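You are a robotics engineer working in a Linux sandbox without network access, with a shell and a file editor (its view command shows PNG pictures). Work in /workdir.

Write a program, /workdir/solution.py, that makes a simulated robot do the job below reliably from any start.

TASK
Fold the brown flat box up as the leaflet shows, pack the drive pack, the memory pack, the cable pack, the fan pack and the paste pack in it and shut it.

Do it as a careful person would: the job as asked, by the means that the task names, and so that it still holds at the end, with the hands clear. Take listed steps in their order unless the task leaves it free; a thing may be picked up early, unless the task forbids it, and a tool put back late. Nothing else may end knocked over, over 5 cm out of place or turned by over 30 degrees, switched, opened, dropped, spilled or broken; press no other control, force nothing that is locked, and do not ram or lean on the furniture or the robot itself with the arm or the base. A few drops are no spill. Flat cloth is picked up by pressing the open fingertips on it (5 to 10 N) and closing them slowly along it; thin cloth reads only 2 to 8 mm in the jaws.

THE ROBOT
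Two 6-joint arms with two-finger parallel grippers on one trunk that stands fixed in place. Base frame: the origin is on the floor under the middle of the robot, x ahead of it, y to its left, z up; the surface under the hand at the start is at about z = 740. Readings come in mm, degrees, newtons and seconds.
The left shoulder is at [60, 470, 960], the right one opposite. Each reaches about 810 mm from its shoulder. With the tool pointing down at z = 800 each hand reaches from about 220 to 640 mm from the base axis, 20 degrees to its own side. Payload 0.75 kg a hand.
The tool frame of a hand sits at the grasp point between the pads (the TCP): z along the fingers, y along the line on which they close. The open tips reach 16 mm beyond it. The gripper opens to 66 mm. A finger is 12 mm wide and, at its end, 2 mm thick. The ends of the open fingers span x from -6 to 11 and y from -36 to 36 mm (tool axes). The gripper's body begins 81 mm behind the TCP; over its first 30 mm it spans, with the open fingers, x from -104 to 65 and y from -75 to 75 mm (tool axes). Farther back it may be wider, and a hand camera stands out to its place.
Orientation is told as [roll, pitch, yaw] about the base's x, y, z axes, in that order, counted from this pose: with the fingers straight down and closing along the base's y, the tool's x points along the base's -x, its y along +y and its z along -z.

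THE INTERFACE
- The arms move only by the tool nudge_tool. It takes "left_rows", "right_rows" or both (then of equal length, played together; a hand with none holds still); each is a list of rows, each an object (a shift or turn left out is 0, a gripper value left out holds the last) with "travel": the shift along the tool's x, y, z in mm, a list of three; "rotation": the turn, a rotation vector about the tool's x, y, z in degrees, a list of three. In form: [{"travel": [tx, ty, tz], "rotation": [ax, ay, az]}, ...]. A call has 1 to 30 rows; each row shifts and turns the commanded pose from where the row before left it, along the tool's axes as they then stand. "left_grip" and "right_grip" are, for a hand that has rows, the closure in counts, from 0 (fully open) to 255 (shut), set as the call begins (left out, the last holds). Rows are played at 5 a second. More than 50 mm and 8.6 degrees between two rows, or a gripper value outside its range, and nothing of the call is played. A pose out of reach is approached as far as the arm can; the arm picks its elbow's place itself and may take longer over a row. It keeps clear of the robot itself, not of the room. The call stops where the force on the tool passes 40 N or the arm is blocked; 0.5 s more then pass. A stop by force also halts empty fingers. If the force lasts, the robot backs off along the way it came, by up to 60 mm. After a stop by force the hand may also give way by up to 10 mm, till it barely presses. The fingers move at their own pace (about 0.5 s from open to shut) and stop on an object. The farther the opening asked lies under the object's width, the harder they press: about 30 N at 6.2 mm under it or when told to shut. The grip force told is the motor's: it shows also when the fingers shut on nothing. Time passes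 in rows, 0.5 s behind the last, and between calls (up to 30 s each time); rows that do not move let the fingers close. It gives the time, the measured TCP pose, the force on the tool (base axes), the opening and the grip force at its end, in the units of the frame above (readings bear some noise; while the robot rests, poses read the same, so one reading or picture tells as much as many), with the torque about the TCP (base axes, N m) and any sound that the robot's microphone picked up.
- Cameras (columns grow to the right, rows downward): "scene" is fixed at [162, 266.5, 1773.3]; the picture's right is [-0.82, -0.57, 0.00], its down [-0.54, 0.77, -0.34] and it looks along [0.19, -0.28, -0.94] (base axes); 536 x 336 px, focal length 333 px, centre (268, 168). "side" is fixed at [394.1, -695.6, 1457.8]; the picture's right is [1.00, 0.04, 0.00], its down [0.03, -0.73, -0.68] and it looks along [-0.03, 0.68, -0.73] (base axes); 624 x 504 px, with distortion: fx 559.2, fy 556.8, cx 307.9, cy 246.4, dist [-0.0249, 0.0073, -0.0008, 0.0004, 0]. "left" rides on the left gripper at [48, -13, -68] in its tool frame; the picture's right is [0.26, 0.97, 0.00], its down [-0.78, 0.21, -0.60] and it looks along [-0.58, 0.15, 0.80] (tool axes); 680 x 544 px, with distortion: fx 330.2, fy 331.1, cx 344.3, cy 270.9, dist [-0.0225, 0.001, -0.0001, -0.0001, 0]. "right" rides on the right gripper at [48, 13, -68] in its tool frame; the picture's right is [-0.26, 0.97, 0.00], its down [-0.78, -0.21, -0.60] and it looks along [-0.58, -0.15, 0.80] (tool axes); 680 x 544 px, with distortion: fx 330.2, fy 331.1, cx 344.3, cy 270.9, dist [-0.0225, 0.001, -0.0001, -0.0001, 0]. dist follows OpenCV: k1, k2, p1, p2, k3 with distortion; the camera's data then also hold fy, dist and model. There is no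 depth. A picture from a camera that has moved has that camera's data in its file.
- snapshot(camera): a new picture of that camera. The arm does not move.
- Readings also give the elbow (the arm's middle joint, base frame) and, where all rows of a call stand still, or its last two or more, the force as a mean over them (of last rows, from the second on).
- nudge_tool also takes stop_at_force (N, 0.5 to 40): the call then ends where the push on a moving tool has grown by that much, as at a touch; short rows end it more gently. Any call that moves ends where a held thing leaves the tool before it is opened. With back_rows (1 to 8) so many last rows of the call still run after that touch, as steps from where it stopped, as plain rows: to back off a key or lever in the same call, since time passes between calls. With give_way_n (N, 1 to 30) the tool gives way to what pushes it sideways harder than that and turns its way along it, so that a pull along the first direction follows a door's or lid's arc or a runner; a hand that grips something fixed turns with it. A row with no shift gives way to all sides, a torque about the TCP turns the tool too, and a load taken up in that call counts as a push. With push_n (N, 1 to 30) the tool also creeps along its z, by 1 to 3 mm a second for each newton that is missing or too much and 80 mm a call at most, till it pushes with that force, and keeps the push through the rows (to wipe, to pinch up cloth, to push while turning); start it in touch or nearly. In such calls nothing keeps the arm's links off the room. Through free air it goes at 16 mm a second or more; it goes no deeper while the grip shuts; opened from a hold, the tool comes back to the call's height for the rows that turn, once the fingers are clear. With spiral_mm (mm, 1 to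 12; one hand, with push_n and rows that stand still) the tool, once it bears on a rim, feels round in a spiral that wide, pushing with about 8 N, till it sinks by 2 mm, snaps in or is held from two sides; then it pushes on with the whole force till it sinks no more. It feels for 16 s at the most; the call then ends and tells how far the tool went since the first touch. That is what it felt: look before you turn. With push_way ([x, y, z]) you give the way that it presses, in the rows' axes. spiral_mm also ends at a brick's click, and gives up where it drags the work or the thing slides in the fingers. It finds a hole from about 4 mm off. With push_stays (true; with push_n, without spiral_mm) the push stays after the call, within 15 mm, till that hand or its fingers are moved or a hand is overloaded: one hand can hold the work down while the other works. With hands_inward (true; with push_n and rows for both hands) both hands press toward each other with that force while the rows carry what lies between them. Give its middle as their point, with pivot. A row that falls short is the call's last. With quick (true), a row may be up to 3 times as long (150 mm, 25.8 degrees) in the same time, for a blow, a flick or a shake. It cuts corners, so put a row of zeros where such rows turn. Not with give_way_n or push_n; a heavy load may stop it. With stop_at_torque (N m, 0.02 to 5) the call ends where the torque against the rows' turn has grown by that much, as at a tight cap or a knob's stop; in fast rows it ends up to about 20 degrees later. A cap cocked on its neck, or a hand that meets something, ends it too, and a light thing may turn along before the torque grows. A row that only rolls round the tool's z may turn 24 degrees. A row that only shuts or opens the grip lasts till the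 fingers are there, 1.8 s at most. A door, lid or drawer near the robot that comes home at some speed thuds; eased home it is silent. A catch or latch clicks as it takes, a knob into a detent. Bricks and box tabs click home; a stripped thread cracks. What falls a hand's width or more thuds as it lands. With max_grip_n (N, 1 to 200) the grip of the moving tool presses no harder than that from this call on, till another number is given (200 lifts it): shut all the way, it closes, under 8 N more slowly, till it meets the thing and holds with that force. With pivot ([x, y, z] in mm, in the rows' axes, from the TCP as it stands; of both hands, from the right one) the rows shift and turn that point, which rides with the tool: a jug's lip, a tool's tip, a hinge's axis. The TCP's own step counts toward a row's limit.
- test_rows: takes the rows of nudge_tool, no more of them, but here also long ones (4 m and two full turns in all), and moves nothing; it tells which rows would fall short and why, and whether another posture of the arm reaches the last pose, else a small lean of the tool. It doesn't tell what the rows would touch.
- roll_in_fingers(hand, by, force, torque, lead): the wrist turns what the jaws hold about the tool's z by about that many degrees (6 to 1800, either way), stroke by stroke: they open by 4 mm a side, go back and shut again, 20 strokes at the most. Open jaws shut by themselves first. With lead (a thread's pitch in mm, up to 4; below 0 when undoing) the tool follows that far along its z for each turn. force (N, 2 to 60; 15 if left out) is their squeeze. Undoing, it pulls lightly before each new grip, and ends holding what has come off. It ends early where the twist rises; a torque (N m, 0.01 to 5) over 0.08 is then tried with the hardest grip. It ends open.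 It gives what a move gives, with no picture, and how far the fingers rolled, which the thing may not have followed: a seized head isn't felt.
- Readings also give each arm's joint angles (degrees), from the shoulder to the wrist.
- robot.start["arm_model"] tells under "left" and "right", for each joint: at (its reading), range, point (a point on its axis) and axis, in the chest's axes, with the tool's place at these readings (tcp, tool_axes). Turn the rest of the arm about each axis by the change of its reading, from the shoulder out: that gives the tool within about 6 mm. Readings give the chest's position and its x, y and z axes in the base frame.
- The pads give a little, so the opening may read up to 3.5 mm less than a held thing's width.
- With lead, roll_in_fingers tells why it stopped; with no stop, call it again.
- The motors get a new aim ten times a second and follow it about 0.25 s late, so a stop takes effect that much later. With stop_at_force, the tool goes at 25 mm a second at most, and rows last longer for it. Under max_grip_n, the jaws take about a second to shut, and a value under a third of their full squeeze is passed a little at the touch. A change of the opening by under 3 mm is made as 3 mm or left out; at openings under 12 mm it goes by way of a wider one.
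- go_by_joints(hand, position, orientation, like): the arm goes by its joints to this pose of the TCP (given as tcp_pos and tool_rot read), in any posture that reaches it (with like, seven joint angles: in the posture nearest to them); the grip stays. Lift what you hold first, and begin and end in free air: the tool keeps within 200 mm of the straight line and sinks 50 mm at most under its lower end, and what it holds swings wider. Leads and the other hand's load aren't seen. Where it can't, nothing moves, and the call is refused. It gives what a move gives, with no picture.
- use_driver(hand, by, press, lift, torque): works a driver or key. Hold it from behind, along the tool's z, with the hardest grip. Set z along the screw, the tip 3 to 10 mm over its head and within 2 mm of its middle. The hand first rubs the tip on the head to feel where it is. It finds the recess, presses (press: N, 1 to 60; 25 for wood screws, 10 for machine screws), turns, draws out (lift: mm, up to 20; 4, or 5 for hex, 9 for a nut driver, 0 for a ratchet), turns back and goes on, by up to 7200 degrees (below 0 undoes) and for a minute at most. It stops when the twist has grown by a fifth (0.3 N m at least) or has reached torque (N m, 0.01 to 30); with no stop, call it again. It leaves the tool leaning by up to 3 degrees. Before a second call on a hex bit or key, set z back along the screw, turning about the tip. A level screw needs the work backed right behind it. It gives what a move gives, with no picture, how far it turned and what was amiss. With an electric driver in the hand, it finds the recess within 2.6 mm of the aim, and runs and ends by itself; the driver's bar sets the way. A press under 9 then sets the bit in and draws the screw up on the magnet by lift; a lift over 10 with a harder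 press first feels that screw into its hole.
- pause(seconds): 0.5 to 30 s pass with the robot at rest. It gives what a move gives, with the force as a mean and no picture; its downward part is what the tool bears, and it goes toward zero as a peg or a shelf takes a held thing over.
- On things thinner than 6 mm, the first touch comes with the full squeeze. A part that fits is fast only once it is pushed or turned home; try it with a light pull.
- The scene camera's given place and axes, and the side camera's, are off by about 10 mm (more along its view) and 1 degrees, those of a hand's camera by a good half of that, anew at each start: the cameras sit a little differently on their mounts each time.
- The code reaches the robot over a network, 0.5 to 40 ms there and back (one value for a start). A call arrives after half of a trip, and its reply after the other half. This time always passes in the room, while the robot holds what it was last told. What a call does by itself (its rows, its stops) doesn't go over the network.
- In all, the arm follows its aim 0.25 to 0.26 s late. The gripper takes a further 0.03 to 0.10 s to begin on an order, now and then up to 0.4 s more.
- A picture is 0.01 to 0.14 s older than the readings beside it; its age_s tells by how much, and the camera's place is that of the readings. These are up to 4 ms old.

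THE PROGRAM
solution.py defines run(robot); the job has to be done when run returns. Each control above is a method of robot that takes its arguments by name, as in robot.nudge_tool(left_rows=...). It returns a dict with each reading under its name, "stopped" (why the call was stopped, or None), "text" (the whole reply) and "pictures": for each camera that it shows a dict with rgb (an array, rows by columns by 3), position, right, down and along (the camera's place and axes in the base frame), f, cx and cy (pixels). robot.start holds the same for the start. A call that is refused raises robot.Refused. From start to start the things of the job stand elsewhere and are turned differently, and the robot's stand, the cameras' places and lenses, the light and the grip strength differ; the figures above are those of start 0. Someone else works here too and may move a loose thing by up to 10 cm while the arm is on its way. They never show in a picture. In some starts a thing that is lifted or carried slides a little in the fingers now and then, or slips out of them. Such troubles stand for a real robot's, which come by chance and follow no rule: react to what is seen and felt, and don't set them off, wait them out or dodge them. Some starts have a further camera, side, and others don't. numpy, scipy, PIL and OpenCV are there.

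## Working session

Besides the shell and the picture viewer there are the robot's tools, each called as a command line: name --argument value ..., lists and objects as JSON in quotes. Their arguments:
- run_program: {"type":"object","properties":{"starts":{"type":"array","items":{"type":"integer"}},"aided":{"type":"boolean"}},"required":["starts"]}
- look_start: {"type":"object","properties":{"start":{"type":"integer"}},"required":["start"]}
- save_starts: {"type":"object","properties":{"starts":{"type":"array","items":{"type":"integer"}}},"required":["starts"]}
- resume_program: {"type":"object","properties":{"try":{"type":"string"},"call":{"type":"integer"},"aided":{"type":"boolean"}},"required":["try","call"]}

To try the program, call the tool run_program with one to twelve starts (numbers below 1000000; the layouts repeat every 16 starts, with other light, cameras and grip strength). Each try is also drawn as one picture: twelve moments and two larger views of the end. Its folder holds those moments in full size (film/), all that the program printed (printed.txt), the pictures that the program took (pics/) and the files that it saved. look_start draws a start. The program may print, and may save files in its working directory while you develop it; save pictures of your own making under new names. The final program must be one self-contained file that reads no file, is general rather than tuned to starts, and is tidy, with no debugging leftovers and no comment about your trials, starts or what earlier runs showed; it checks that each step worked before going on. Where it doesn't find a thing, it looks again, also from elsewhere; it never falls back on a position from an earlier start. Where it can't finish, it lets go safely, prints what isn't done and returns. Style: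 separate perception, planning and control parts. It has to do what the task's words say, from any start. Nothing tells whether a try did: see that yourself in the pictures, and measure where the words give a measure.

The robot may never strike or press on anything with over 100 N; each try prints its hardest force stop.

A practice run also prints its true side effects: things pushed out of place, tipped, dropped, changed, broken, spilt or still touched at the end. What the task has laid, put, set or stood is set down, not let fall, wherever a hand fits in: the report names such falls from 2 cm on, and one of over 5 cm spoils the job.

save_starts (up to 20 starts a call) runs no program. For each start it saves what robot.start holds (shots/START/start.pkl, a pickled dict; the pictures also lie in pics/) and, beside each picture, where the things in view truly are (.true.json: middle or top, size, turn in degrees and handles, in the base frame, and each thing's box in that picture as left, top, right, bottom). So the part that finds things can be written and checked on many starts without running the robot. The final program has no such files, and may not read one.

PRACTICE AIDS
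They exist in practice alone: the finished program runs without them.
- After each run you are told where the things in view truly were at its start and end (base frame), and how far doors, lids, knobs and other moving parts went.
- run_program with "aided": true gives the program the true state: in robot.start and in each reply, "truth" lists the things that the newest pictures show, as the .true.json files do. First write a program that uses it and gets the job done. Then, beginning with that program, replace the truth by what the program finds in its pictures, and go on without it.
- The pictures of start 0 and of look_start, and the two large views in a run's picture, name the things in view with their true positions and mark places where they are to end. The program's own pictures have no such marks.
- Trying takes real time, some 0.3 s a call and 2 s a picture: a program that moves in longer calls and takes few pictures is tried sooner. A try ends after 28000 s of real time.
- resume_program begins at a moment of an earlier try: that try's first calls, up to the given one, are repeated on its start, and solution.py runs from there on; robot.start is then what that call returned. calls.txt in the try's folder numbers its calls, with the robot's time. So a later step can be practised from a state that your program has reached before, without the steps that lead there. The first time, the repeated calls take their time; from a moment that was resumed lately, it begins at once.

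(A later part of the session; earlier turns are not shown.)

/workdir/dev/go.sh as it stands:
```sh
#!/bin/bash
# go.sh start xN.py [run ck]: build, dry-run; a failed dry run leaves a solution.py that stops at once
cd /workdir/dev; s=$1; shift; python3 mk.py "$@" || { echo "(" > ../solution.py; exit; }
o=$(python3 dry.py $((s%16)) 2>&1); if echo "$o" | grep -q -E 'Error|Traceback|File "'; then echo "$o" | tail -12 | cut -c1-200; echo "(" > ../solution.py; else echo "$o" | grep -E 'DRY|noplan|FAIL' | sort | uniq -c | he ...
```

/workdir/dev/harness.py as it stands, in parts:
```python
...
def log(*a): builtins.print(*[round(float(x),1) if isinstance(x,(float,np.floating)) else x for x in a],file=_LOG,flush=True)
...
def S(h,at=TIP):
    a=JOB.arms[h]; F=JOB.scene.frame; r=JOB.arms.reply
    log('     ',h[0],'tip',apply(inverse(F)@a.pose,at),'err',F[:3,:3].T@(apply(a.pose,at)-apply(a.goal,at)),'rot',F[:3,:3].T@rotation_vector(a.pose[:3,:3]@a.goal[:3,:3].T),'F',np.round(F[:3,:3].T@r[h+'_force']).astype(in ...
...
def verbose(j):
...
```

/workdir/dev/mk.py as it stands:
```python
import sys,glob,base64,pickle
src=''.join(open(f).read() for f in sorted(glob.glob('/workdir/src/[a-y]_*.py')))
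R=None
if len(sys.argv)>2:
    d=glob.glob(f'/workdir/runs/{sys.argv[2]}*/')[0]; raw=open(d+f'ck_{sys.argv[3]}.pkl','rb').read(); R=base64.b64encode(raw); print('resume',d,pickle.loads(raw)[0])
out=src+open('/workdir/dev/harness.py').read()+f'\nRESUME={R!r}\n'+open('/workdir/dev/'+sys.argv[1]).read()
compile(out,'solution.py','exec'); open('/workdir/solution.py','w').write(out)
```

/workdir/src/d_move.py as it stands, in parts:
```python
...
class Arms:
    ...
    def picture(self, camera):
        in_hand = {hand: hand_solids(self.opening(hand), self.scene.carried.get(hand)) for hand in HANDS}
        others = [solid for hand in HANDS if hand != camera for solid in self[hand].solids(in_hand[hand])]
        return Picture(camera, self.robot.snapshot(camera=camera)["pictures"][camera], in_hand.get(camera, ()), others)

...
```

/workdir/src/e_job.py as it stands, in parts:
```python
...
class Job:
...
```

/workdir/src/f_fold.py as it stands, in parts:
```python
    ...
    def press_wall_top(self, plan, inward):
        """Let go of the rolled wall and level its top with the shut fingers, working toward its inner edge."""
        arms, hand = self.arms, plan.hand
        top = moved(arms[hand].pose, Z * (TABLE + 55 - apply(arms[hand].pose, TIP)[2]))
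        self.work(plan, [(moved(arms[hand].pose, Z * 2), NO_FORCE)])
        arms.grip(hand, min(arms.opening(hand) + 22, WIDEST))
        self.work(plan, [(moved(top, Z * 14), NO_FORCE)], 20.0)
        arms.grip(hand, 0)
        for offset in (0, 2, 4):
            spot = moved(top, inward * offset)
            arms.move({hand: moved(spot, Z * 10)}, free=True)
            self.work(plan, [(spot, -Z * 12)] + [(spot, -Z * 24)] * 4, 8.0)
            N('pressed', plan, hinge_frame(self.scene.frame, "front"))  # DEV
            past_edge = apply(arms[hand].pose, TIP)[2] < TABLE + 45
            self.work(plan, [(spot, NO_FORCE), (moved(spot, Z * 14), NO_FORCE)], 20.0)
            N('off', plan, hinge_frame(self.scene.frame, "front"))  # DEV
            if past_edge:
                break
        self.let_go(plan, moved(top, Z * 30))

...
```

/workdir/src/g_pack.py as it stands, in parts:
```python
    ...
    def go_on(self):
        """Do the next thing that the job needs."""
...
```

View /workdir/runs/066_start62/film.png

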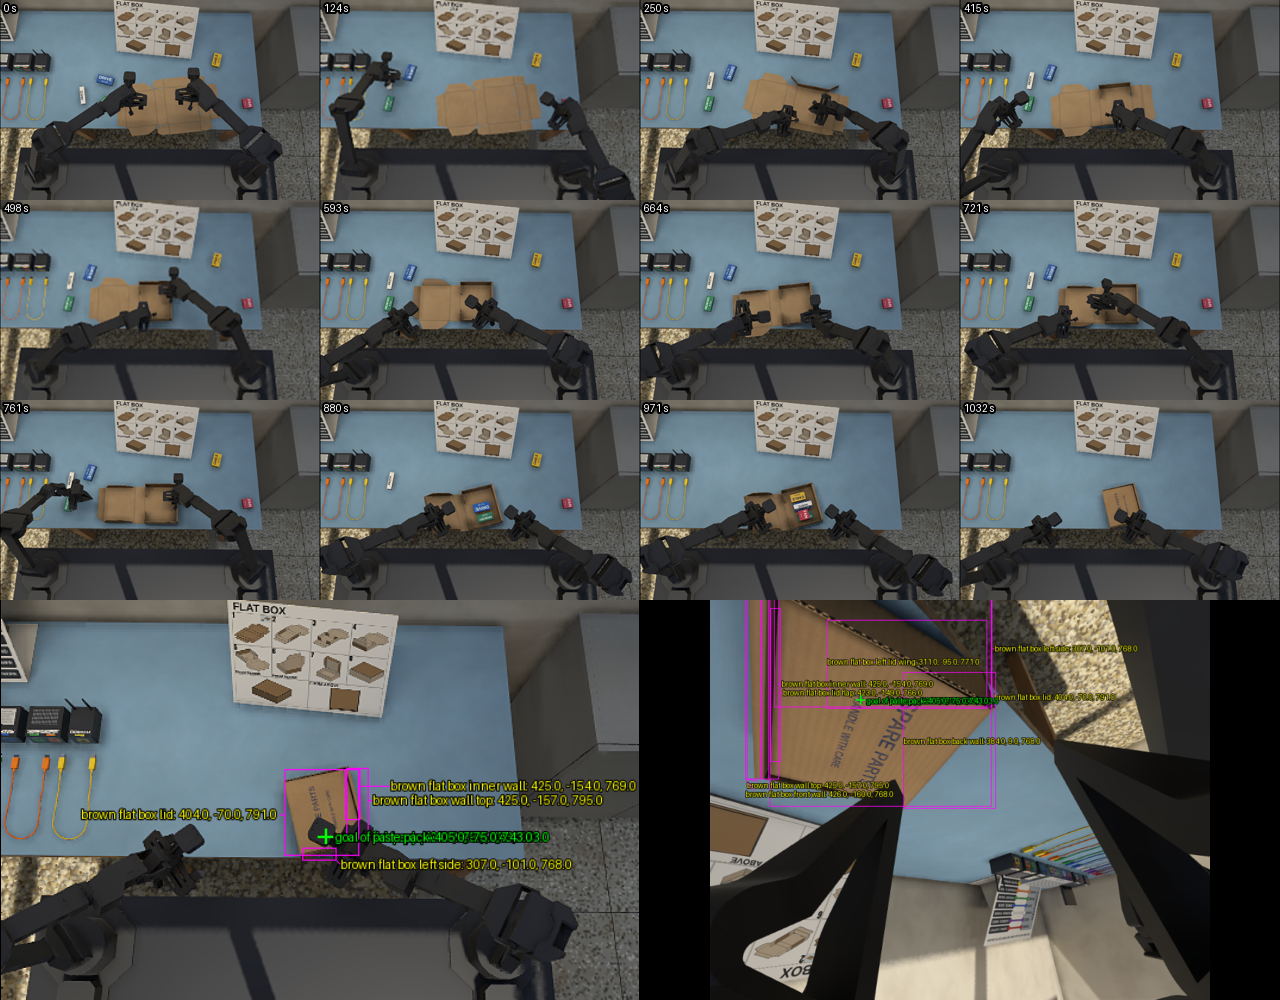

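```bash
cd /workdir && sed -i 's/for offset in (0, 2, 4):/for offset in (0, 2, 4, 6):/' src/f_fold.py && cat src/c_steps.py | cut -c1-200
```

```text
# ---- plans for the folding steps

TIPPED = 50.0                     # how far the blank is tipped over a pinned panel
# Tipping it by a finger under its edge: its angle, the hand's tilt, the finger's depth and its push.
REGRIP = [(3.5, 9, 13, 2), (4, 9, 13, 5), (13, 12, 14, 5), (24, 20, 18, 4), (36, 27, 24, 2.5), (TIPPED - 2, 30, 26, 2)]
# A crease springs back to about two thirds of these angles.
OVERFOLD = {"side": 149.0, "front ear": 146.0, "back ear": 160.0, "wing": 156.0}
LEANS = range(-30, 31, 10)


def offsets(name):
    return [along for along in (0, -28, 28, -55, 55) if abs(along) < HALF_WIDTH[kind(name)]]


def working_hands(plans):
    """The hands that may hold while one of these plans is worked."""
    return sorted({other_hand(plan.hand) for plan in plans})


def far_side(scene):
    return "side+" if cos(scene.place[2]) > 0 else "side-"


def plan_tipping(scene, name):
    """Pin this flat side, tip the blank up over it by the edge of its twin, then pinch the twin and set it down."""
    space = Space(scene, without=family(twin(name)))
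    pivot = space.hinge(name) @ turn(Z, 180)
    length = LENGTH[kind(name)]
    span = np.linalg.norm((space.hinge(twin(name)) - pivot)[:3, 3])
    plans = []
    for hand, along, lean, flip in itertools.product(HANDS, offsets(name), range(-20, 21, 10), (1, -1)):
        scoop = Scoop(along, lean, flip)
        poses = [scoop.at(pivot, span + length + 7, 0, above) for above in (75, 0)]
        poses += [scoop.at(pivot, span + length, angle, 0, tilt) for angle, tilt in ((TIPPED - 4, 6), (TIPPED, 30))]
        poses += [scoop.at(pivot @ rigid(X * span), length - 25, 90, above, 0, 0) for above in (0, 70)]
        stiff = abs(np.dot(unit((poses[1][:3, 3] - SHOULDER[hand]) * [1, 1, 0]), pivot[:3, 0]))
        plans.append(Plan(hand, poses, 0.5 * abs(lean) + 0.04 * abs(along) + 15 * stiff, scoop=scoop, span=span))
    plans = space.fitting(plans)
    raised = Space(scene, pivot @ turn(Y, -TIPPED - 4) @ inverse(pivot) @ space.frame, {name: TIPPED + 4})
    points = [apply(pivot, (-22, along, CARD / 2)) for along in offsets(name)]
    spots = [(point, 0.1 * abs(apply(inverse(space.frame), point)[1] - 30)) for point in points]
    return paired(plans, raised.fitting(pressing_plans(working_hands(plans), spots)),
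                  lambda plan, hold: 0.15 * abs(apply(inverse(pivot), hold.point)[1] - plan.scoop.along))


def plan_sweep(scene, name):
    """Fold a side or a wing over with one finger, the other hand pressing beside it."""
    space = Space(scene, without=family(name))
    hinge, length = space.hinge(name), LENGTH[kind(name)]
    plans = []
    for hand, along, lean, flip in itertools.product(HANDS, offsets(name), LEANS, (1, -1)):
        scoop = Scoop(along, lean, flip)
        poses = [scoop.at(hinge, length + beyond, angle, above) for beyond, angle, above in
                 ((6, 0, 75), (6, 0, 0), (0, 45, 0), (-12, 90, 0), (-12, OVERFOLD[kind(name)], 0), (-4, 50, 50))]
        plans.append(Plan(hand, poses, 0.3 * abs(lean) + 0.04 * abs(along), scoop=scoop))
    plans = space.fitting(plans)
    spots = [(apply(hinge, (-depth, along, CARD / 2)), 0.08 * depth) for depth in (65, 90, 115)
             for along in np.linspace(-1, 1, 5) * (75 if kind(name) == "wing" else 60)]
    return paired(plans, Space(scene).fitting(pressing_plans(working_hands(plans), spots)),
                  lambda plan, hold: 0.1 * abs(apply(inverse(hinge), hold.point)[1] - plan.scoop.along))


def plan_ear(scene, name):
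    """Sweep an ear inward with the shut fingers, the other hand holding its side."""
    side = PANELS[name][0]
    space = Space(scene, without=[name, side])
    corner, angle = np.sign(SLABS[name].mean(0) * [1, 1, 0]), space.angles[name]
    first = angle - 15 if angle > 25 else min(angle, -32.0)
    wanted = space.frame[:3, :3] @ unit(corner * [-1, 1, 0]) * 0.27
    plans = []
    for hand, (lean, way), heading in itertools.product(
            HANDS, [(0, 0)] + list(itertools.product((15, 28), range(0, 360, 30))), range(0, 360, 90)):
        top = np.array([sin(lean) * cos(way), sin(lean) * sin(way), cos(lean)])
        if np.dot(top, wanted) >= 0:
            axes = facing(np.zeros(3), -top, heading + heading_of(space.frame) + 45)[:3, :3]
            start, end = against_ear(space, name, first, axes, 8), against_ear(space, name, 76, axes)
            sweep = [against_ear(space, name, angle, axes) for angle in (50, 100, OVERFOLD[kind(name)])]
            plans.append(Plan(hand, [moved(start, Z * 65), start, *sweep, moved(end, Z * 65)],
                              30 * np.linalg.norm(top[:2] - wanted[:2]), 0.0, axes=axes, first=first))
    plans, whole = space.fitting(plans), Space(scene)
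    return paired(plans, whole.fitting(pinching_plans(working_hands(plans), whole, [side, "front"])))


LIFT = 45.0                       # how far the box is lifted for a finger to get under it
RIDGE = rigid((-3.0, 0.0, 55.0))                  # from the front wall's crease to its top, when it stands
# The inner finger's way: radius and angle about the crease, then about the ridge with the hand's tilt, opening and push.
FRONT_SWEEP = [(88, 22), (88, 45), (88, 70), (90, 90)]
ROLL = [(37, 118, 40, 25, 6), (36, 150, 40, 50, 7), (36, 180, 32, 50, 7), (37, 208, 15, 39, 6), (36, 225, 2, 31, 6)]


def plan_front(scene):
    """Get under the front panels while the other hand lifts the box, raise them and roll them over."""
    space = Space(scene, without=family("front") + ["front ear+", "front ear-"])
    hinge = space.hinge("front")
    plans = []
    for hand, along, lean, flip in itertools.product(HANDS, (0, -25, 25), range(-20, 21, 10), (1, -1)):
        scoop = Scoop(along, lean, flip, -1)
        poses = [scoop.at(hinge, 135, 0, above, 40, 0) for above in (75, 8)] + [scoop.at(hinge, 88, 70, 0, 40, 0)]
        poses += [scoop.at(hinge @ RIDGE, radius, angle, 0, *grip) for radius, angle, *grip, _ in ROLL[1::3]]
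        poses += [scoop.at(hinge, 14, 100, above, 0, 12) for above in (0, 70)]
        plans.append(Plan(hand, poses, 0.4 * abs(lean) + 0.05 * abs(along), 20.0, scoop=scoop))
    plans, whole = space.fitting(plans), Space(scene)
    return paired(plans, whole.fitting(pinching_plans(working_hands(plans), whole, SIDES)),
                  lambda plan, hold: 1.5 * max(0, 87 - scene.angles[twin(hold.wall)]))


TIPPING = {"wing": (45.0, 22.0), "flap": (16.0, 26.0)}     # the tray's tilt, and the angle at which the panel is pinched
PINCH_FOLD = 108.0                # how far it is folded then; the flap is left at that, so that it grips the front wall
BITE = 27.0                       # how far a panel goes in between the fingers


def tipped(space, name, share=1.0):
    """The box's frame when it is tipped over its far edge, so that a wing or the flap leaves the table."""
    if name == "flap":
        reach = FLAP_V + WALL_V + CARD / 2
    else:
        reach = WING_U + max(SIDE_U + CARD / 2, WING_U + LENGTH["wing"] * cos(space.angles[twin(name)]))
    hinge = space.hinge(name)
    return turn(hinge[:3, 1], -share * TIPPING[kind(name)][0], apply(hinge, (-reach, 0, -CARD / 2))) @ space.frame


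def pinching_panel(space, name, scoop, angle, share=0.0):
    """The pose that has a wing or the flap in its fingers, folded by this angle, with the box tipped by that share."""
    hinge = tipped(space, name, share) @ inverse(space.frame) @ space.hinge(name)
    return scoop.at(hinge, LENGTH[kind(name)] - BITE, angle, 0, 90 - angle, 0)


def front_holds(scene, plans, later=lambda pinch: []):
    """The pinches on the front wall that go with these plans, and from which the hand can also take some later poses."""
    whole, bare = Space(scene), Space(scene, without=list(PANELS))
    holds = whole.fitting(pinching_plans(working_hands(plans), whole, ["front"], 20 if scene.packed else 30))
    for hold in holds:
        poses = later(hold.poses[0])
        hold.room = min(hold.room, ROOMY, *(bare.room(hold.hand, pose, 20.0) for pose in poses))
        hold.poses += poses
    return [hold for hold in holds if hold.room > 0]


def plan_lid_panel(scene, name):
    """Pinch a wing or the flap while the other hand tips the tray, set its crease down and fold it over."""
    space, plans = Space(scene, None, {"back": 0, "lid": 0}, without=[name]), []
    for hand, along, lean, flip in itertools.product(HANDS, offsets(name), LEANS, (1, -1)):
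        scoop = Scoop(along, lean, flip)
        pinch = pinching_panel(space, name, scoop, TIPPING[kind(name)][1], 1.0)
        poses = [backed(pinch, 65), pinch] + [pinching_panel(space, name, scoop, angle) for angle in (90, PINCH_FOLD)]
        plans.append(Plan(hand, poses, 0.3 * abs(lean) + 0.04 * abs(along), 20.0, scoop=scoop, start_opening=WIDEST))
    plans, tipping = space.fitting(plans), tipped(space, name) @ inverse(space.frame)
    return paired(plans, front_holds(scene, plans, lambda pinch: [tipping @ pinch]))


# The way of the fingertips on the lid's outer face: the back wall's angle, the lid's, and how far from its crease.
RAISING = [(16, 4, 135), (35, 8, 125), (55, 9, 115), (75, 9, 110), (88, 12, 105)]
CLOSING = RAISING[:4] + [(90, 14, 96), (90, 30, 90), (90, 44, 88)]
AJAR = (90, 64, 85)
TUCKING = [(67, 96), (68, 102), (70, 104), (72, 104), (75, 104), (79, 104)]       # the lid's angle and the flap's
STRADDLE = 45.0                   # the opening that takes the lid's front corner
LID_CREASE = np.array([0.0, WALL_V, 55.0])


def lid_panels(frame, back, lid, flap=0.0):
    return fold(frame, {**dict.fromkeys(CREASES, 0.0), "back": back, "lid": lid, "flap": flap})


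def on_lid(frame, axes, back, lid, radius, along=0.0):
    """The pose with the fingertips on the lid's outer face, and the way in which they push it."""
    panel = lid_panels(frame, back, lid)["lid"]
    reach = ((STICK[:4] - TIP) @ axes.T @ panel[:3, 2]).max()
    return rigid(apply(panel, (along, LID_V + radius, -reach)) - axes @ TIP, axes), panel[:3, 2]


def under_lid(frame, axes, beyond):
    """The pose with the fingertips low over the table, so far beyond the end of the flat lid."""
    return rigid(apply(frame, (0, FLAP_V + beyond, 15)) - axes @ TIP, axes)


def on_flap(lid, flap, radius=25.0):
    """A point on the flap's outer face, in the box's frame."""
    return apply(lid_panels(np.eye(4), 90, lid, flap)["flap"], (0, FLAP_V + radius, 0))


def astride_lid(frame, scoop, lid, point):
    """The pose with one fingertip at this point before the flap and the other on the lid."""
    below = np.dot(LID_CREASE - point, (0, cos(lid), sin(lid))) + CARD / 2
    tilt = math.degrees(math.asin(below / STRADDLE)) - (90 - lid)
    axes = rotation(X * tilt) @ aligned(rotation(Y * scoop.lean) @ -Z, -Y * scoop.flip)
    return frame @ rigid(point + X * scoop.along + Z * 4.5 * abs(sin(scoop.lean)) - axes @ scoop.contact(STRADDLE), axes)


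def behind_box(frame, axes, along):
    """The pose with the shut fingertips on the table and the fingers against the back wall."""
    corners = (STICK - TIP) @ axes.T @ frame[:3, :3]
    height = -corners[:, 2].min()
    reach = -corners[corners[:, 2] + height < 58, 1].min()
    return rigid(apply(frame, (along, WALL_V + reach, height)) - axes @ TIP, axes)


def plan_tuck(scene, plan):
    """How the holding hand takes the lid over from the pushing hand, which then backs the box."""
    frame = scene.frame
    pusher, hand = on_lid(frame, plan.axes, *AJAR)[0], plan.hold.hand
    space, tucks = Space(scene, without=list(PANELS)), []
    for along, lean, flip in itertools.product((0, -25, 25, -45, 45), LEANS, (1, -1)):
        scoop = Scoop(along, lean, flip)
        poses = [astride_lid(frame, scoop, lid, on_flap(lid, flap)) for lid, flap in ((66, 55), (79, 110))]
        poses += [astride_lid(frame, scoop, 91, np.array([0, -WALL_V, 64]))]
        tucks.append(Plan(hand, [plan.hold.poses[-1], *poses], 0.2 * abs(lean) + 0.05 * abs(along), STRADDLE, scoop=scoop))
    tuck = space.best(tucks, balls(plan.hand, pusher, solve(plan.hand, pusher), 0.0)[FINGERS:])
    if tuck is None:
        return None
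    stops = []
    for tilt, lean in itertools.product((4, 12), LEANS):
        upright = frame[:3, :3] @ rotation(Y * lean) @ (0, -sin(tilt), -cos(tilt))
        stop = behind_box(frame, aligned(upright, plan.axes[:, 1]), tuck.scoop.along)
        stops.append(Plan(plan.hand, [pusher, moved(stop, Z * 70), stop], 0.2 * abs(lean) + 0.3 * tilt, 0.0))
    tuck.stop = space.best(stops, tuck.balls[len(tuck.balls) // 4:])
    return tuck.stop and tuck


def behind_lid(frame, axes):
    """The pose in which the shut fingers wait behind the half-raised lid."""
    return moved(on_lid(frame, axes, *RAISING[0])[0], frame[:3, 1] * 45 + Z * 10)


def from_under_lid(frame, pinch):
    """The poses by which a hand that pinches the front wall gets out from under the lid."""
    out = backed(pinch, 45)
    return [out, moved(out, frame[:3, 1] * -70 + Z * 25), moved(out, frame[:3, 1] * -70 + Z * 90)]


def pushing_plans(space, way):
    """The fitting plans for shut fingers that lean toward the tray and follow way(axes)."""
    plans = []
    for hand, tilt, swing, roll in itertools.product(HANDS, (36, 46), range(-45, 46, 15), (0, 90, 180, 270)):
        axes = space.frame[:3, :3] @ rotation(Z * swing) @ aligned((0, -sin(tilt), -cos(tilt)), X) @ rotation(Z * roll)
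        plans.append(Plan(hand, way(axes), 0.15 * abs(swing) + 0.3 * (46 - tilt), 0.0, axes=axes))
    return space.fitting(plans)


def plan_raising(scene):
    """One hand gets under the lid while the other tips the tray, and raises it with the back wall."""
    space = Space(scene, without=family("back"))
    frame, tipping = space.frame, tipped(space, "flap") @ inverse(space.frame)

    def way(axes):
        start = under_lid(frame, axes, 50)
        return [moved(start, Z * 70), start, *(on_lid(frame, axes, *step)[0] for step in RAISING[2::2]), behind_lid(frame, axes)]

    plans = pushing_plans(space, way)
    return paired(plans, front_holds(scene, plans, lambda pinch: [tipping @ pinch]))


def plan_shutting(scene):
    """One hand pushes the lid over while the other, leaning out of its way, holds the tray and then tucks the flap in."""
    space = Space(scene, without=family("back"))
    frame = space.frame
    plans = pushing_plans(space, lambda axes: [behind_lid(frame, axes), on_lid(frame, axes, *CLOSING[4])[0]])
    plans = [plan for plan in plans if space.room(plan.hand, on_lid(frame, plan.axes, *AJAR)[0], 0.0) > 0]
    covered = Space(scene, None, dict(zip(("back", "lid"), CLOSING[-1])), without=set(PANELS) - set(family("back")))
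    holds = front_holds(scene, plans, lambda pinch: from_under_lid(frame, pinch))
    for hold in holds:
        hold.room = min(hold.room, *(covered.room(hold.hand, pose, 18.0) for pose in hold.poses[:1] + hold.poses[2:]))
    holds = [hold for hold in holds if hold.room > 0]
    for _ in range(4):
        plan = paired(plans, holds)
        if plan is None:
            return None
< truncated lines 269-277 >
... to another, bit by bit."""
    change = np.array([end[0] - start[0], end[1] - start[1], wrap(end[2] - start[2])])
    parts = 2 + int(abs(change[2]) // 15)
    return [box_frame(*(start + change * part / parts)) @ inverse(box_frame(*start)) for part in range(parts + 1)]


def plan_carry(scene, place):
    """Take the box by a standing wall and draw it to this place."""
    space, plans = Space(scene), []
    for plan in space.fitting(pinching_plans(HANDS, space, ("side+", "side-", "front"), 22 if scene.packed else 30)):
        way = [move @ plan.poses[0] for move in box_way(scene.place, place)]
        plans.append(Plan(plan.hand, [*way, moved(way[-1], Z * 70)], plan.penalty + ROOMY - plan.room, PINCH, hold=plan))
    return Space(scene, without=list(PANELS)).best(plans)


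def plan_slide(scene, place):
    """Press on both flat ends of the box and draw it to this place. Only nearly upright fingers grip the card."""
    space, bare = Space(scene), Space(scene, without=list(PANELS))
    moves = box_way(scene.place, place)
    lid_hand = "left" if cos(scene.place[2]) > 0 else "right"
    plans = {}
    for hand, lines in ((lid_hand, (190, 235, 280, 115)), (other_hand(lid_hand), (-60, -112, -170, 0))):
        plans[hand] = []
        for u, v, lean, heading in itertools.product((0, -50, 50), lines, (0, 12), range(0, 360, 45)):
            point = apply(space.frame, (u, v, CARD + 4.5 * sin(lean)))
            pose = facing(point, unit((point - SHOULDER[hand]) * [1, 1, 0]) * sin(lean) - Z * cos(lean), heading)
            poses = [moved(pose, Z * 75), *(move @ pose for move in moves), moved(moves[-1] @ pose, Z * 75)]
            if space.fits(Plan(hand, poses[:2], opening=0.0)):
                plans[hand].append(Plan(hand, poses, 0.4 * lean + 0.04 * abs(u) + lines.index(v), 0.0))
    return paired(*(bare.fitting(choices)[:40] for choices in plans.values()))


# ---- plans for the packs

LOOKING = 105.0                   # from how far above a pack or its slot a hand looks at it
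# How far askew the fingers come down round a pack, which they turn as they shut, and how much wider they are than it.
GRASPS = ((0, 20), (0, 10), (-24, 32), (24, 32))


@functools.cache
def around_pack(name, lean, cant=0.0):
    """The tool's pose in a pack's frame with the pack between its fingertips; leaning keeps the pads flat on it."""
    axes = rotation(Y * cant) @ aligned(rotation(X * lean) @ -Z, X)
    height = 9.5 + 3 * abs(sin(lean)) + PACKS[name][0] / 2 * abs(sin(cant))
    return rigid(Z * height - axes @ (TIP - 5 * Z), axes)


def looking_down_on(pose):
    """A pose above this one and turned alike, from which the hand's camera sees all round its fingertips."""
    above = backed(pose, LOOKING / -pose[2, 2]) if pose[2, 0] < 0 else moved(pose, Z * LOOKING)
    return moved(above, unit(pose[:3, 0] * [1, 1, 0]) * (34 - 45 * abs(pose[2, 0])))


def turned_alike(name, frame):
    """The frames in which a pack would lie just the same."""
    return [frame @ turn(Z, yaw) for yaw in range(0, 360, 90 if PACKS[name][0] == PACKS[name][1] else 180)]


def room_in_tray(frame, pose, opening):
    """How far the fingers stay from the tray's walls; outside the tray they have room enough."""
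    corners = apply(inverse(frame) @ pose, STICK + np.sign(STICK) * Y * opening / 2)
    if np.abs(corners[0, :2]).max() > 104:
        return ROOMY
    u, v, _ = corners[corners[:, 2] < 56].T
    return min(105 - np.abs(u).max(), v.min() + 80, 88 - v.max())


def plan_setting(space, name, hand, held, targets):
    """Set a held pack down in one of these frames."""
    plans = []
    for frame in (frame for target in targets for frame in turned_alike(name, target)):
        pose = frame @ held
        room = room_in_tray(space.frame, pose, PACKS[name][0] + 6)
        if room > 0:
            plans.append(Plan(hand, [moved(pose, Z * LOOKING), pose], max(4 - room, 0), None, frame=frame))
    return space.best(plans)


def plan_picking(scene, name, targets, hands=HANDS):
    """Take a pack so that the same hand can set it down in one of these frames."""
    supposed = scene.supposing()
    supposed.loose = {**scene.loose, **{other: scene.frame @ frame for other, frame in scene.packed.items()}}
    space, plans = Space(supposed, without=[name]), []
    for hand, frame, lean, cant, (twist, spare) in itertools.product(
            hands, turned_alike(name, scene.loose[name]), range(-50, 51, 10), (0, -12, 12), GRASPS):
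        pose = frame @ turn(Z, twist) @ around_pack(name, lean, cant)
        held = moved(around_pack(name, lean), Z * PACKS[name][0] / 2 * abs(sin(cant)))
        penalty = 0.15 * abs(lean) + max(abs(lean) - 45, 0) + abs(cant) + 0.5 * abs(twist) + max(20 - spare, 0)
        plans.append(Plan(hand, [looking_down_on(pose), moved(pose, Z * 75), moved(pose, Z * 35), pose], penalty,
                          min(PACKS[name][0] + spare, WIDEST), held=held, lean=lean))
    best, settings = None, {}
    for plan in sorted(plans, key=lambda plan: plan.penalty):
        if best is not None and 2 * ROOMY - plan.penalty <= best.worth:
            break
        if space.fits(plan):
            if (plan.hand, plan.lean) not in settings:
                settings[plan.hand, plan.lean] = plan_setting(space, name, plan.hand, plan.held, targets)
            setting = settings[plan.hand, plan.lean]
            if setting is not None and (best is None or plan.score + setting.score > best.worth):
                best, plan.worth = plan, plan.score + setting.score
    return best


def slots(scene):
    """The frames in which the next pack may be laid: on the box's floor while there is room, then on another pack."""
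    piles = {u: [] for u in COLUMNS}
    for name, frame in scene.packed.items():
        piles[min(COLUMNS, key=lambda u: abs(u - frame[0, 3]))].append(PACKS[name][2])
    layer = min(len(pile) for pile in piles.values())
    return [scene.frame @ rigid((u * (1 - 0.1 * layer), 0, CARD + sum(pile))) for u, pile in piles.items() if len(pile) == layer]


def plan_packing(scene, name, frame):
    """Take a pack that lies in this frame into the box."""
    supposed = scene.supposing()
    supposed.loose = {**scene.loose, name: frame}
    return plan_picking(supposed, name, slots(scene))


def footprints(scene, places):
    """Where the box covers the table at these places and on its way between them."""
    flat = np.vstack([apply(pose, SURFACE[name]) for name, pose in scene.panels.items()])
    points = [flat]
    for start, end in zip([scene.place, *places], places):
        there = box_frame(*start) @ inverse(scene.frame)
        points += [apply(move @ there, flat) for move in box_way(start, end)]
    return cKDTree(np.vstack(points)[:, :2])


def clearance(points, name, frame):
    return points.query(apply(frame, pack_points(name))[:, :2])[0].min()


def free_spots(scene, name, here, places):
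    """Frames on the bare table where a pack is out of the way of the box at these places, the nearest first."""
    box, things, bare = footprints(scene, places), cKDTree(scene.obstacles([name])[:, :2]), cKDTree(scene.bare)
    spots = []
    for hand, x, y in itertools.product(HANDS, range(270, 640, 25), range(0, 560, 25)):
        point = np.array([x, -y * MIRROR[hand], TABLE])
        way = point - SHOULDER[hand]
        frame = box_frame(*point[:2], math.degrees(math.atan2(way[1], way[0])) + 90)
        if 250 < np.linalg.norm(way[:2]) < 600 and clearance(box, name, frame) > 45 and clearance(things, name, frame) > 32:
            around = apply(frame, pack_points(name) * [1.5, 1.3, 0])[:, :2]
            spots.append((np.linalg.norm(point - here) + 1000 * np.mean(bare.query(around)[0] > 6), frame))
    return [frame for _, frame in sorted(spots, key=by_score)]


def handy_spots(scene, name):
    """The free spots from which a pack is easily packed."""
    for spot in free_spots(scene, name, scene.loose[name][:3, 3], [scene.place])[:60]:
        plan = plan_packing(scene, name, spot)
        if plan is not None and plan.worth > 18:
            yield spot


def choose_spot(scene, name, spots):
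    """The first of these spots to which a hand brings a pack with ease, else the best, or None."""
    options = [(-np.inf, None)]
    for spot in itertools.islice(spots, 12):
        plan = plan_picking(scene, name, [spot])
        if plan is not None:
            options.append((plan.worth, spot))
            if plan.worth > 10:
                break
    return max(options, key=by_score)[1]


# ---- where the box should lie, and what is to be done to it next

HOME = np.array([418.0, -45.0, 7.0])              # here both arms reach all round it, if its lid points to the left
PACKING = np.array([400.0, -5.0, 7.0])            # and here both reach into it
ROLLING = "rolling the front wall"


def mirrored(scene, place):
    """A place meant for a box whose lid points to the left, for the box as it really lies."""
    x, y, yaw = place
    return np.array([x, y, yaw] if cos(scene.place[2]) > 0 else [x, -y, 180 - yaw], float)


def crowding(scene, place):
    """How far the box would reach into the leaflet or under the robot's stand at this place."""
    points = np.vstack([apply(pose, EDGES[name][0]) for name, pose in fold(box_frame(*place), scene.angles).items()])
    depth = PLATFORM_X + 12 - points[:, 0].min()
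    if scene.leaflet is not None:
        x, y, _ = apply(inverse(scene.leaflet), points).T
        depth = max(depth, np.minimum(x + 6, 216 - np.abs(y)).max())
    return max(depth, 0.0)


def distance_between(first, second):
    return math.hypot(*(first[:2] - second[:2])) + 3 * abs(wrap(first[2] - second[2]))


def choose_place(scene, planners, enough, near, shunned):
    """A place near the given one where the box is clear of the room and these planners all do well."""
    grid = itertools.product((400, 418, 436), (-120, -95, -70, -45, -20, 5, 30, 55), (-28, -21, -14, -7, 0, 7, 14, 21, 28))
    costs = []
    for place in (mirrored(scene, place) for place in grid):
        if all(distance_between(place, other) > 35 for other in shunned):
            costs.append((0.04 * distance_between(place, near) + 0.5 * crowding(scene, place), place))
    best, best_score = None, -np.inf
    for cost, place in sorted(costs, key=by_score)[:70]:
        if enough - cost <= best_score:
            break
        score = enough - cost
        for planner, angles in planners:
            supposed = scene.supposing(place, angles)
            supposed.loose = {}
            plan = planner(supposed)
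            score = min(score, -np.inf if plan is None else plan.worth - cost)
            if score <= best_score:
                break
        else:
            best, best_score = place, score
    return best


def packing_place(scene, names):
    """A place for the box at which the hands can pack all these packs, or else the first of them; or None."""
    planners = [(functools.partial(plan_packing, name=name, frame=scene.loose[name]), {})
                for name in names if name in scene.loose]
    for wanted in (planners, planners[:1]):
        place = choose_place(scene, wanted, 26.0, mirrored(scene, PACKING), [scene.place])
        if place is not None:
            return place
    return None


def viewing_pose(space, hand, target):
    """A pose from which a hand's camera looks at this point, from the side of its shoulder."""
    plans = []
    for swing, distance, height in itertools.product((0, -22, 22, -44, 44), (190, 235, 150), (165, 210, 260)):
        way = rotation(Z * swing) @ unit((target - SHOULDER[hand]) * [1, 1, 0])
        pose = facing(target - way * distance + Z * height, way * 0.42 - Z, math.degrees(math.atan2(way[1], way[0])))
        plans.append(Plan(hand, [pose], 0.1 * abs(swing) + 0.05 * abs(distance - 190) + 0.06 * (height - 165)))
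    best = space.best(plans)
    return parked(hand) if best is None else best.poses[0]


def way_out(pose):
    """Poses by which a hand leaves the box: back along its fingers, then up."""
    back = backed(pose, 35)
    return [back, moved(back, Z * max(20.0, TABLE + 150 - back[2, 3]))]


class Step:
    """Something to be done to the box: how it is planned, and the name of the job's method that does it."""

    def __init__(self, scene, title, planner, action, name=None, enough=16.0, doubtful=None):
        self.title, self.action, self.enough = title, action, enough
        self.arguments = () if name is None else (name,)
        self.planner = lambda scene: planner(scene, *self.arguments)
        self.doubtful = doubtful or self.arguments            # the creases that may stand anyhow afterward
        # What the box is moved for, if it must be: planners with the angles that they meet, their worth, a place.
        self.wishes = [(self.planner, {})], enough + 6, scene.place if enough < 10 else mirrored(scene, HOME)


def next_fold(scene, locked, tries):
    """The next step in folding the box up, by how its panels stand; None when it is ready to be packed."""
    angles, far = scene.angles, far_side(scene)

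    def short_of(least, name, title):
        """A crease that stays just short, however often it is folded, has all the set that it takes."""
        return angles[name] < least - 3 * max(tries[title] - 1, 0)

    if not locked:
        if angles[twin(far)] < 14:
            step = Step(scene, "bending the sides", plan_tipping, "tip", far, 6.0, SIDES)
            step.wishes[0].extend((functools.partial(plan_sweep, name=name), {far: 23, twin(far): 48}) for name in SIDES)
            return step
        for name in (far, twin(far)):
            if short_of(70, name, "raising " + name):
                return Step(scene, "raising " + name, plan_sweep, "sweep", name, 5.0)
    for name, least in (("front ear+", 62), ("front ear-", 62), ("back ear+", 85), ("back ear-", 85)):
        if short_of(least, name, "folding " + name) and angles["back"] < 18 and (kind(name) == "back ear" or not locked):
            return Step(scene, "folding " + name, plan_ear, "fold_ear", name, 14.0)
    if not locked:
        return Step(scene, ROLLING, plan_front, "fold_front", doubtful=("front", "front ear+", "front ear-"))
    if angles["back"] < 18:
        for name, least in (("flap", 40), ("wing+", 20), ("wing-", 20)):
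            if angles[name] < least:
                return Step(scene, "bending " + name, plan_lid_panel, "fold_lid_panel", name)
            if name != "flap" and short_of(84, name, "raising " + name):
                return Step(scene, "raising " + name, plan_sweep, "sweep", name, 8.0)
        return Step(scene, "raising the lid", plan_raising, "raise_lid", doubtful=("back",))
    return None


def shutting_step(scene):
    return Step(scene, "shutting the lid", plan_shutting, "shut_lid", enough=12.0, doubtful=("back",))


def is_shut(scene):
    """Whether the lid's front edge lies down on the front wall; only the tucked flap keeps it there."""
    return apply(fold(np.eye(4), scene.angles)["lid"], (0, FLAP_V, 0))[2] < 66
```

```bash
cd /workdir && grep -h -E '^\[[0-9]+\] over [0-9]+ ' runs/066_*/log.txt | sed -E 's/\|.*\) //' | cut -c1-110 | head -70; ls runs/066_start56 | head -30 | tr '\n' ' '
```

```text
[134] over 7 tip(r37,138° y-8) F9,6 w66/1 bwall=1 -side=46 lid=-1 +bear=-6 +fear=-6 +side=138
[135] over 8 tip(r37,142° y-8) F7,14 w66/1 bwall=1 -side=46 lid=-1 +bear=-14 +fear=-14 +side=142
[136] over 13 tip(r36,145° y-8) F9,17 w66/1 bwall=1 -side=46 lid=-1 +bear=-22 +fear=-22 +side=145
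[137] over 18 tip(r37,149° y-8) F11,20 w66/1 bwall=1 -side=46 lid=-1 +bear=-30 +fear=-30 +side=148
[159] over 7 tip(r36,138° y-29) F18,14 w66/0 bwall=1 -bear=-20 -fear=-20 -side=144 +fear=-40 +side=93
[160] over 8 tip(r35,142° y-28) F18,18 w66/0 bwall=1 -bear=-35 -fear=-35 -side=149 +fear=-40 +side=93
[388] over 7 tip(r35,161° y-1) F4,3 w66/0 bwall=1 -bear=98 -wing=1 -side=90 flap=59 +bear=98 +wing=162 +side=9
[448] over 7 tip(r28,150° y-25) F5,7 w66/0 bwall=1 -bear=98 -wing=157 -side=90 flap=59 +bear=97 +wing=95 +side
[100] over 7 tip(r36,134° y-36) F10,7 w66/1 bwall=1 -side=47 +bear=-7 +fear=-7 +side=138
[101] over 8 tip(r35,137° y-36) F9,13 w66/2 bwall=1 -side=47 +bear=-15 +fear=-15 +side=142
[102] over 13 tip(r35,140° y-36) F8,15 w66/1 bwall=1 -side=47 +bear=-21 +fear=-21 +side=144
[103] over 18 tip(r36,144° y-36) F15,17 w66/1 bwall=1 -side=47 +bear=-30 +fear=-30 +side=148
[125] over 7 tip(r37,139° y1) F16,15 w66/1 bwall=1 -bear=-16 -fear=-22 -side=142 +fear=-40 +side=93
[126] over 8 tip(r36,143° y3) F18,21 w66/1 bwall=1 -bear=-26 -fear=-31 -side=146 +fear=-40 +side=93
[350] over 7 tip(r30,160° y-5) F6,3 w66/1 bwall=1 -bear=97 -side=90 flap=59 +bear=97 +wing=162 +side=90
[414] over 7 tip(r37,159° y-23) F6,6 w66/0 bwall=1 -bear=97 -wing=157 -side=89 flap=58 +bear=97 +wing=96 +side
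[116] over 7 tip(r35,137° y-55) F19,4 w66/0 -side=46 +bear=-11 +fear=-11 +side=140
[117] over 8 tip(r35,139° y-55) F19,7 w66/0 -side=46 +bear=-16 +fear=-16 +side=142
[118] over 13 tip(r35,142° y-55) F16,9 w66/0 -side=46 +bear=-21 +fear=-21 +side=144
[160] over 7 tip(r37,139° y-3) F10,12 w66/0 -bear=-18 -fear=-17 -side=143 +bear=-12 +side=86
[161] over 8 tip(r37,145° y-3) F13,19 w66/0 -bear=-30 -fear=-30 -side=148 +bear=-12 +side=86
[384] over 7 tip(r33,165° y0) F7,2 w66/0 -bear=97 -side=90 flap=59 +bear=96 +wing=163 +side=90
[443] over 7 tip(r33,154° y-27) F4,6 w66/0 -bear=96 -wing=154 -side=90 flap=59 +bear=96 +wing=96 +side=90
[112] over 7 tip(r30,130° y-28) F5,8 w66/1 bwall=1 lid=-1 +bear=-6 +fear=-6 +side=138
[113] over 8 tip(r30,133° y-28) F4,13 w66/1 bwall=1 lid=-1 +bear=-12 +fear=-12 +side=141
[114] over 13 tip(r30,136° y-28) F6,18 w66/0 bwall=1 lid=-1 +bear=-20 +fear=-20 +side=144
[115] over 18 tip(r29,140° y-29) F11,17 w66/1 bwall=1 lid=-1 +bear=-28 +fear=-28 +side=147
[137] over 7 tip(r41,144° y-32) F13,14 w66/0 bwall=1 -bear=-20 -fear=-20 -side=144 +fear=-37 +side=92
[138] over 8 tip(r41,149° y-32) F18,19 w66/0 bwall=1 -bear=-35 -fear=-35 -side=149 +fear=-37 +side=92
[370] over 7 tip(r30,143° y-4) F6,4 w66/0 bwall=1 -bear=96 -side=89 flap=58 +bear=96 +wing=154 +side=90
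[371] over 8 tip(r29,160° y-4) F3,4 w66/1 bwall=1 -bear=96 -side=89 flap=58 +bear=96 +wing=169 +side=90
[438] over 7 tip(r37,151° y-22) F5,6 w66/0 bwall=1 -bear=96 -wing=153 -side=89 flap=58 +bear=96 +wing=99 +side
[439] over 8 tip(r37,161° y-22) F4,6 w66/0 bwall=1 -bear=96 -wing=163 -side=89 flap=58 +bear=96 +wing=99 +side
[104] over 7 tip(r33,133° y-55) F11,5 w66/0 bwall=1 -side=46 +bear=-6 +fear=-6 +side=138
[105] over 8 tip(r33,137° y-55) F11,11 w66/0 bwall=1 -side=46 +bear=-13 +fear=-14 +side=142
[106] over 13 tip(r33,139° y-55) F13,13 w66/0 bwall=1 -side=46 +bear=-19 +fear=-19 +side=144
[107] over 18 tip(r33,143° y-56) F12,18 w66/0 bwall=1 -side=46 +bear=-28 +fear=-28 +side=147
[128] over 7 tip(r38,141° y-6) F15,15 w66/0 bwall=1 -bear=-17 -fear=-18 -side=143 +fear=-34 +side=92
[129] over 8 tip(r38,145° y-5) F17,18 w66/0 bwall=1 -bear=-31 -fear=-31 -side=148 +fear=-34 +side=92
[358] over 7 tip(r34,156° y1) F4,5 w66/1 bwall=1 -bear=96 -wing=1 -side=90 flap=59 +bear=96 +wing=158 +side=90
[417] over 7 tip(r34,153° y-27) F6,6 w66/0 bwall=1 -bear=96 -wing=156 -side=90 flap=59 +bear=96 +wing=92 +side
[119] over 7 tip(r33,136° y-1) F13,6 w66/0 bwall=1 -side=47 lid=-1 +bear=-7 +fear=-7 +side=138
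[120] over 8 tip(r33,140° y-1) F8,13 w66/0 bwall=1 -side=47 lid=-1 +bear=-15 +fear=-15 +side=142
[121] over 13 tip(r33,142° y-1) F13,15 w66/1 bwall=1 -side=47 lid=-1 +bear=-22 +fear=-22 +side=145
[122] over 18 tip(r33,146° y-1) F11,18 w66/1 bwall=1 -side=47 lid=-1 +bear=-31 +fear=-31 +side=148
[143] over 7 tip(r37,136° y-34) F19,16 w66/0 bwall=1 -bear=-11 -fear=-12 -side=140 +fear=-40 +side=93
[144] over 8 tip(r36,138° y-33) F21,21 w66/0 bwall=1 -bear=-17 -fear=-17 -side=143 +fear=-40 +side=93
[378] over 7 tip(r35,158° y2) F4,3 w66/0 -bear=96 -side=89 flap=59 +bear=97 +wing=158 +side=90
[438] over 7 tip(r28,152° y-31) F7,5 w66/0 bwall=1 -bear=96 -wing=155 -side=89 flap=59 +bear=97 +wing=92 +side
[84] over 7 tip(r31,122° y57) F9,9 w66/0 bwall=1 -side=47 lid=-1 +bear=-8 +fear=-8 +side=139
[85] over 8 tip(r30,126° y57) F7,16 w66/0 bwall=1 -side=47 lid=-1 +bear=-15 +fear=-15 +side=142
[86] over 13 tip(r29,128° y57) F5,18 w66/0 bwall=1 -side=47 lid=-1 +bear=-23 +fear=-23 +side=145
[87] over 18 tip(r29,132° y57) F8,20 w66/0 bwall=1 -side=47 lid=-1 +bear=-32 +fear=-32 +side=148
[110] over 7 tip(r45,145° y-0) F14,13 w66/1 bwall=1 -bear=-16 -fear=-16 -side=143 lid=-1 +bear=-28 +side=91
[111] over 8 tip(r46,150° y-0) F16,19 w66/0 bwall=1 -bear=-30 -fear=-30 -side=148 lid=-1 +bear=-28 +side=91
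[338] over 7 tip(r25,146° y4) F5,6 w66/0 bwall=1 -bear=98 -wing=1 -side=89 flap=59 +bear=95 +wing=157 +side=90
[397] over 7 tip(r38,159° y-30) F7,5 w66/0 bwall=1 -bear=98 -wing=158 -side=89 flap=59 +bear=95 +wing=92 +side
[132] over 7 tip(r36,139° y59) F7,6 w66/0 bwall=1 -side=46 +bear=-4 +fear=-4 +side=137
[133] over 8 tip(r37,143° y58) F7,15 w66/0 bwall=1 -side=46 +bear=-12 +fear=-12 +side=141
[134] over 13 tip(r36,145° y58) F6,18 w66/0 bwall=1 -side=46 +bear=-20 +fear=-20 +side=144
[135] over 18 tip(r36,148° y58) F11,18 w66/0 bwall=1 -side=46 +bear=-29 +fear=-29 +side=148
[157] over 7 tip(r34,135° y2) F15,13 w66/0 bwall=1 -bear=-18 -fear=-18 -side=143 lid=-1 +bear=-38 +side=92
[158] over 8 tip(r34,141° y3) F17,18 w66/0 bwall=1 -bear=-32 -fear=-32 -side=148 lid=-1 +bear=-38 +side=92
[383] over 7 tip(r33,157° y-1) F5,4 w66/0 bwall=1 -bear=97 -wing=1 -side=90 flap=59 +bear=98 +wing=156 +side=9
[446] over 7 tip(r31,148° y-22) F5,7 w66/0 bwall=1 -bear=97 -wing=152 -side=90 flap=59 +bear=98 +wing=91 +side
[447] over 8 tip(r31,158° y-22) F3,7 w66/0 bwall=1 -bear=97 -wing=162 -side=90 flap=59 +bear=98 +wing=91 +side
[132] over 7 tip(r35,135° y-4) F11,6 w66/0 bwall=1 -side=46 lid=-1 +bear=-7 +fear=-7 +side=138
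[133] over 8 tip(r35,138° y-4) F6,11 w66/0 bwall=1 -side=46 lid=-1 +bear=-13 +fear=-14 +side=141
[134] over 13 tip(r35,142° y-4) F14,14 w66/1 bwall=1 -side=46 lid=-1 +bear=-20 +fear=-20 +side=144
[135] over 18 tip(r35,145° y-4) F15,17 w66/1 bwall=1 -side=46 lid=-1 +bear=-28 +fear=-28 +side=147
calls.txt ck_01.pkl ck_02.pkl ck_03.pkl ck_04.pkl ck_06.pkl ck_07.pkl ck_08.pkl ck_09.pkl ck_10.pkl ck_11.pkl ck_12.pkl ck_13.pkl ck_14.pkl ck_15.pkl ck_16.pkl ck_17.pkl ck_18.pkl ck_19.pkl ck_20.pkl ck_21.pkl ck_22.pkl ck_23.pkl ck_24.pkl ck_25.pkl d_0029_look.pkl d_0034_look.pkl d_0055_survey.pkl d_0057_see.pkl d_0072_see.pkl 
```

```bash
cd /workdir && cat > dev/y4.py <<'E'
def main(j):
    j.doubtful=None
    w=Job.work
    def work(self,plan,steps,step=6.0,**o):
        log('scoop',vars(plan.scoop) if hasattr(plan.scoop,'__dict__') else plan.scoop) if len(steps)>4 else None
        for i,s in enumerate(steps):
            w(self,plan,[s],step,**o)
            if len(steps)>4:
                S('left');S('right',self.arms['right'].contact)
                if i in (2,3): self.arms.picture('left'); self.arms.picture('right')
    Job.work=work
    verbose(j)
    try: j.go_on()
    except Failed as e: log('FAILED',e)
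E
dev/go.sh 56 y4.py 066_start56 04
```

```text
resume /workdir/runs/066_start56/ 127
Traceback (most recent call last):
  File "solution.py", line 2856, in run
    try: main(j)
  File "solution.py", line 2925, in main
    try: j.go_on()
  File "solution.py", line 2764, in go_on
    CK('%02d' % sum(self.tries.values()))  # DEV
    ~~^^^^^^^^^^^^^^^^^^^^^^^^^^^^^^^^^^^
  File "solution.py", line 2843, in CK
    JOB.arms.robot=None; pickle.dump((SPY.n,_state(JOB)),open(f'ck_{name}.pkl','wb')); JOB.arms.robot=SPY; log('CK',name,SPY.n)
AttributeError: Can't get local object 'verbose.<locals>.m'
```

```bash
cd /workdir && sed -i 's/^    j.doubtful=None/    global CK\n    CK=lambda n:None\n    j.doubtful=None/' dev/y4.py && dev/go.sh 56 y4.py 066_start56 04
```

```text
resume /workdir/runs/066_start56/ 127
built
```

resume_program --try "066_start56" --call 127 --aided true

```text
start 56: the program ran to its end; ended at 221 s after 20 calls; force stops 1, the hardest at 40 N; side effects: flat box is still touched; flat box left side is still touched; picture: runs/067_start56/film.png
truly, at the start (base frame, mm): brown flat box middle [443.0, -132.0, 741.0], turned 32.0 degrees; drive pack middle [522.0, 290.0, 748.0], turned 39.0 degrees; brown flat box inside top [442.0, -131.0, 743.0], turned 32.0 degrees; memory pack middle [402.0, 283.0, 748.0], turned 128.0 degrees; cable pack middle [556.0, -413.0, 749.0], turned -145.0 degrees; fan pack middle [308.0, -421.0, 749.0], turned -56.0 degrees; paste pack middle [374.0, 406.0, 749.0], turned -126.0 degrees; brown flat box lid middle [325.0, 55.0, 741.0], turned to -0.0 degrees (shut 90.0, open 0.0); brown flat box left back ear middle [275.0, -105.0, 741.0], turned to 0.0 degrees (shut 90.0, open 0.0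); brown flat box left side middle [335.0, -201.0, 741.0], turned to 0.0 degrees (shut 90.0, open 0.0); brown flat box right lid wing middle [423.0, 121.0, 741.0], turned to 0.0 degrees (shut 90.0, open 0.0); brown flat box lid flap middle [270.0, 143.0, 741.0], turned to 0.0 degrees (shut 90.0, open 0.0); brown flat box back wall middle [383.0, -36.0, 741.0], turned to -0.0 degrees (shut 90.0, open 0.0); brown flat box left lid wing middle [224.0, -5.0, 741.0], turned to 0.0 degrees (shut 90.0, open 0.0); brown flat box right back ear middle [491.0, 31.0, 741.0], turned to 0.0 degrees (shut 90.0, open 0.0); brown flat box left front ear middle [395.0, -296.0, 741.0], turned to -0.0 degrees (shut 90.0, open 0.0)
truly, at the end (base frame, mm): brown flat box middle [423.0, -112.0, 742.0], turned 19.0 degrees; drive pack middle [523.0, 373.0, 748.0], turned 78.0 degrees; brown flat box inside top [423.0, -110.0, 743.0], turned 19.0 degrees; memory pack middle [450.0, 473.0, 748.0], turned 92.0 degrees; cable pack middle [556.0, -413.0, 749.0], turned -145.0 degrees; fan pack middle [308.0, -421.0, 749.0], turned -56.0 degrees; paste pack middle [374.0, 406.0, 749.0], turned -126.0 degrees; brown flat box left side middle [326.0, -145.0, 768.0], turned to 86.0 degrees (shut 90.0, open 0.0); brown flat box left front ear middle [362.0, -251.0, 768.0], turned to -0.0 degrees (shut 90.0, open 0.0); brown flat box front wall middle [460.0, -219.0, 742.0], turned to -0.0 degrees (shut 90.0, open 0.0); brown flat box wall top middle [469.0, -247.0, 742.0], turned to 0.0 degrees (shut 90.0, open 0.0); brown flat box left back ear middle [285.0, -40.0, 768.0], turned to -10.1 degrees (shut 90.0, open 0.0); brown flat box back wall middle [387.0, -4.0, 742.0], turned to 0.3 degrees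 (shut 90.0, open 0.0); brown flat box inner wall middle [479.0, -275.0, 742.0], turned to 0.0 degrees (shut 90.0, open 0.0); brown flat box right side middle [521.0, -79.0, 768.0], turned to 86.2 degrees (shut 90.0, open 0.0); brown flat box right front ear middle [563.0, -183.0, 768.0], turned to -12.1 degrees (shut 90.0, open 0.0)
truly, parts that move: brown flat box lid turns from 90 (shut) to 0 (open) degrees: -0 at the start, -0.3 to 2.9 on the way, -0.3 at the end; brown flat box left back ear turns from 90 (shut) to 0 (open) degrees: 0 at the start, -25.4 to 0 on the way, -10.1 at the end; brown flat box left side turns from 90 (shut) to 0 (open) degrees: 0 at the start, 0 to 110.5 on the way, 86 at the end; brown flat box right lid wing turns from 90 (shut) to 0 (open) degrees: 0 at the start, 0 to 7 on the way, 2.2 at the end; brown flat box lid flap turns from 90 (shut) to 0 (open) degrees: 0 at the start, 0 to 0.3 on the way, 0.3 at the end; brown flat box back wall turns from 90 (shut) to 0 (open) degrees: -0 at the start, -0 to 14.9 on the way, 0.3 at the end; brown flat box left lid wing turns from 90 (shut) to 0 (open) degrees: 0 at the start, 0 to 0 on the way, 0 at the end; brown flat box right back ear turns from 90 (shut) to 0 (open) degrees: 0 at the start, -27.9 to 1.1 on the way, -12.1 at the end
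```

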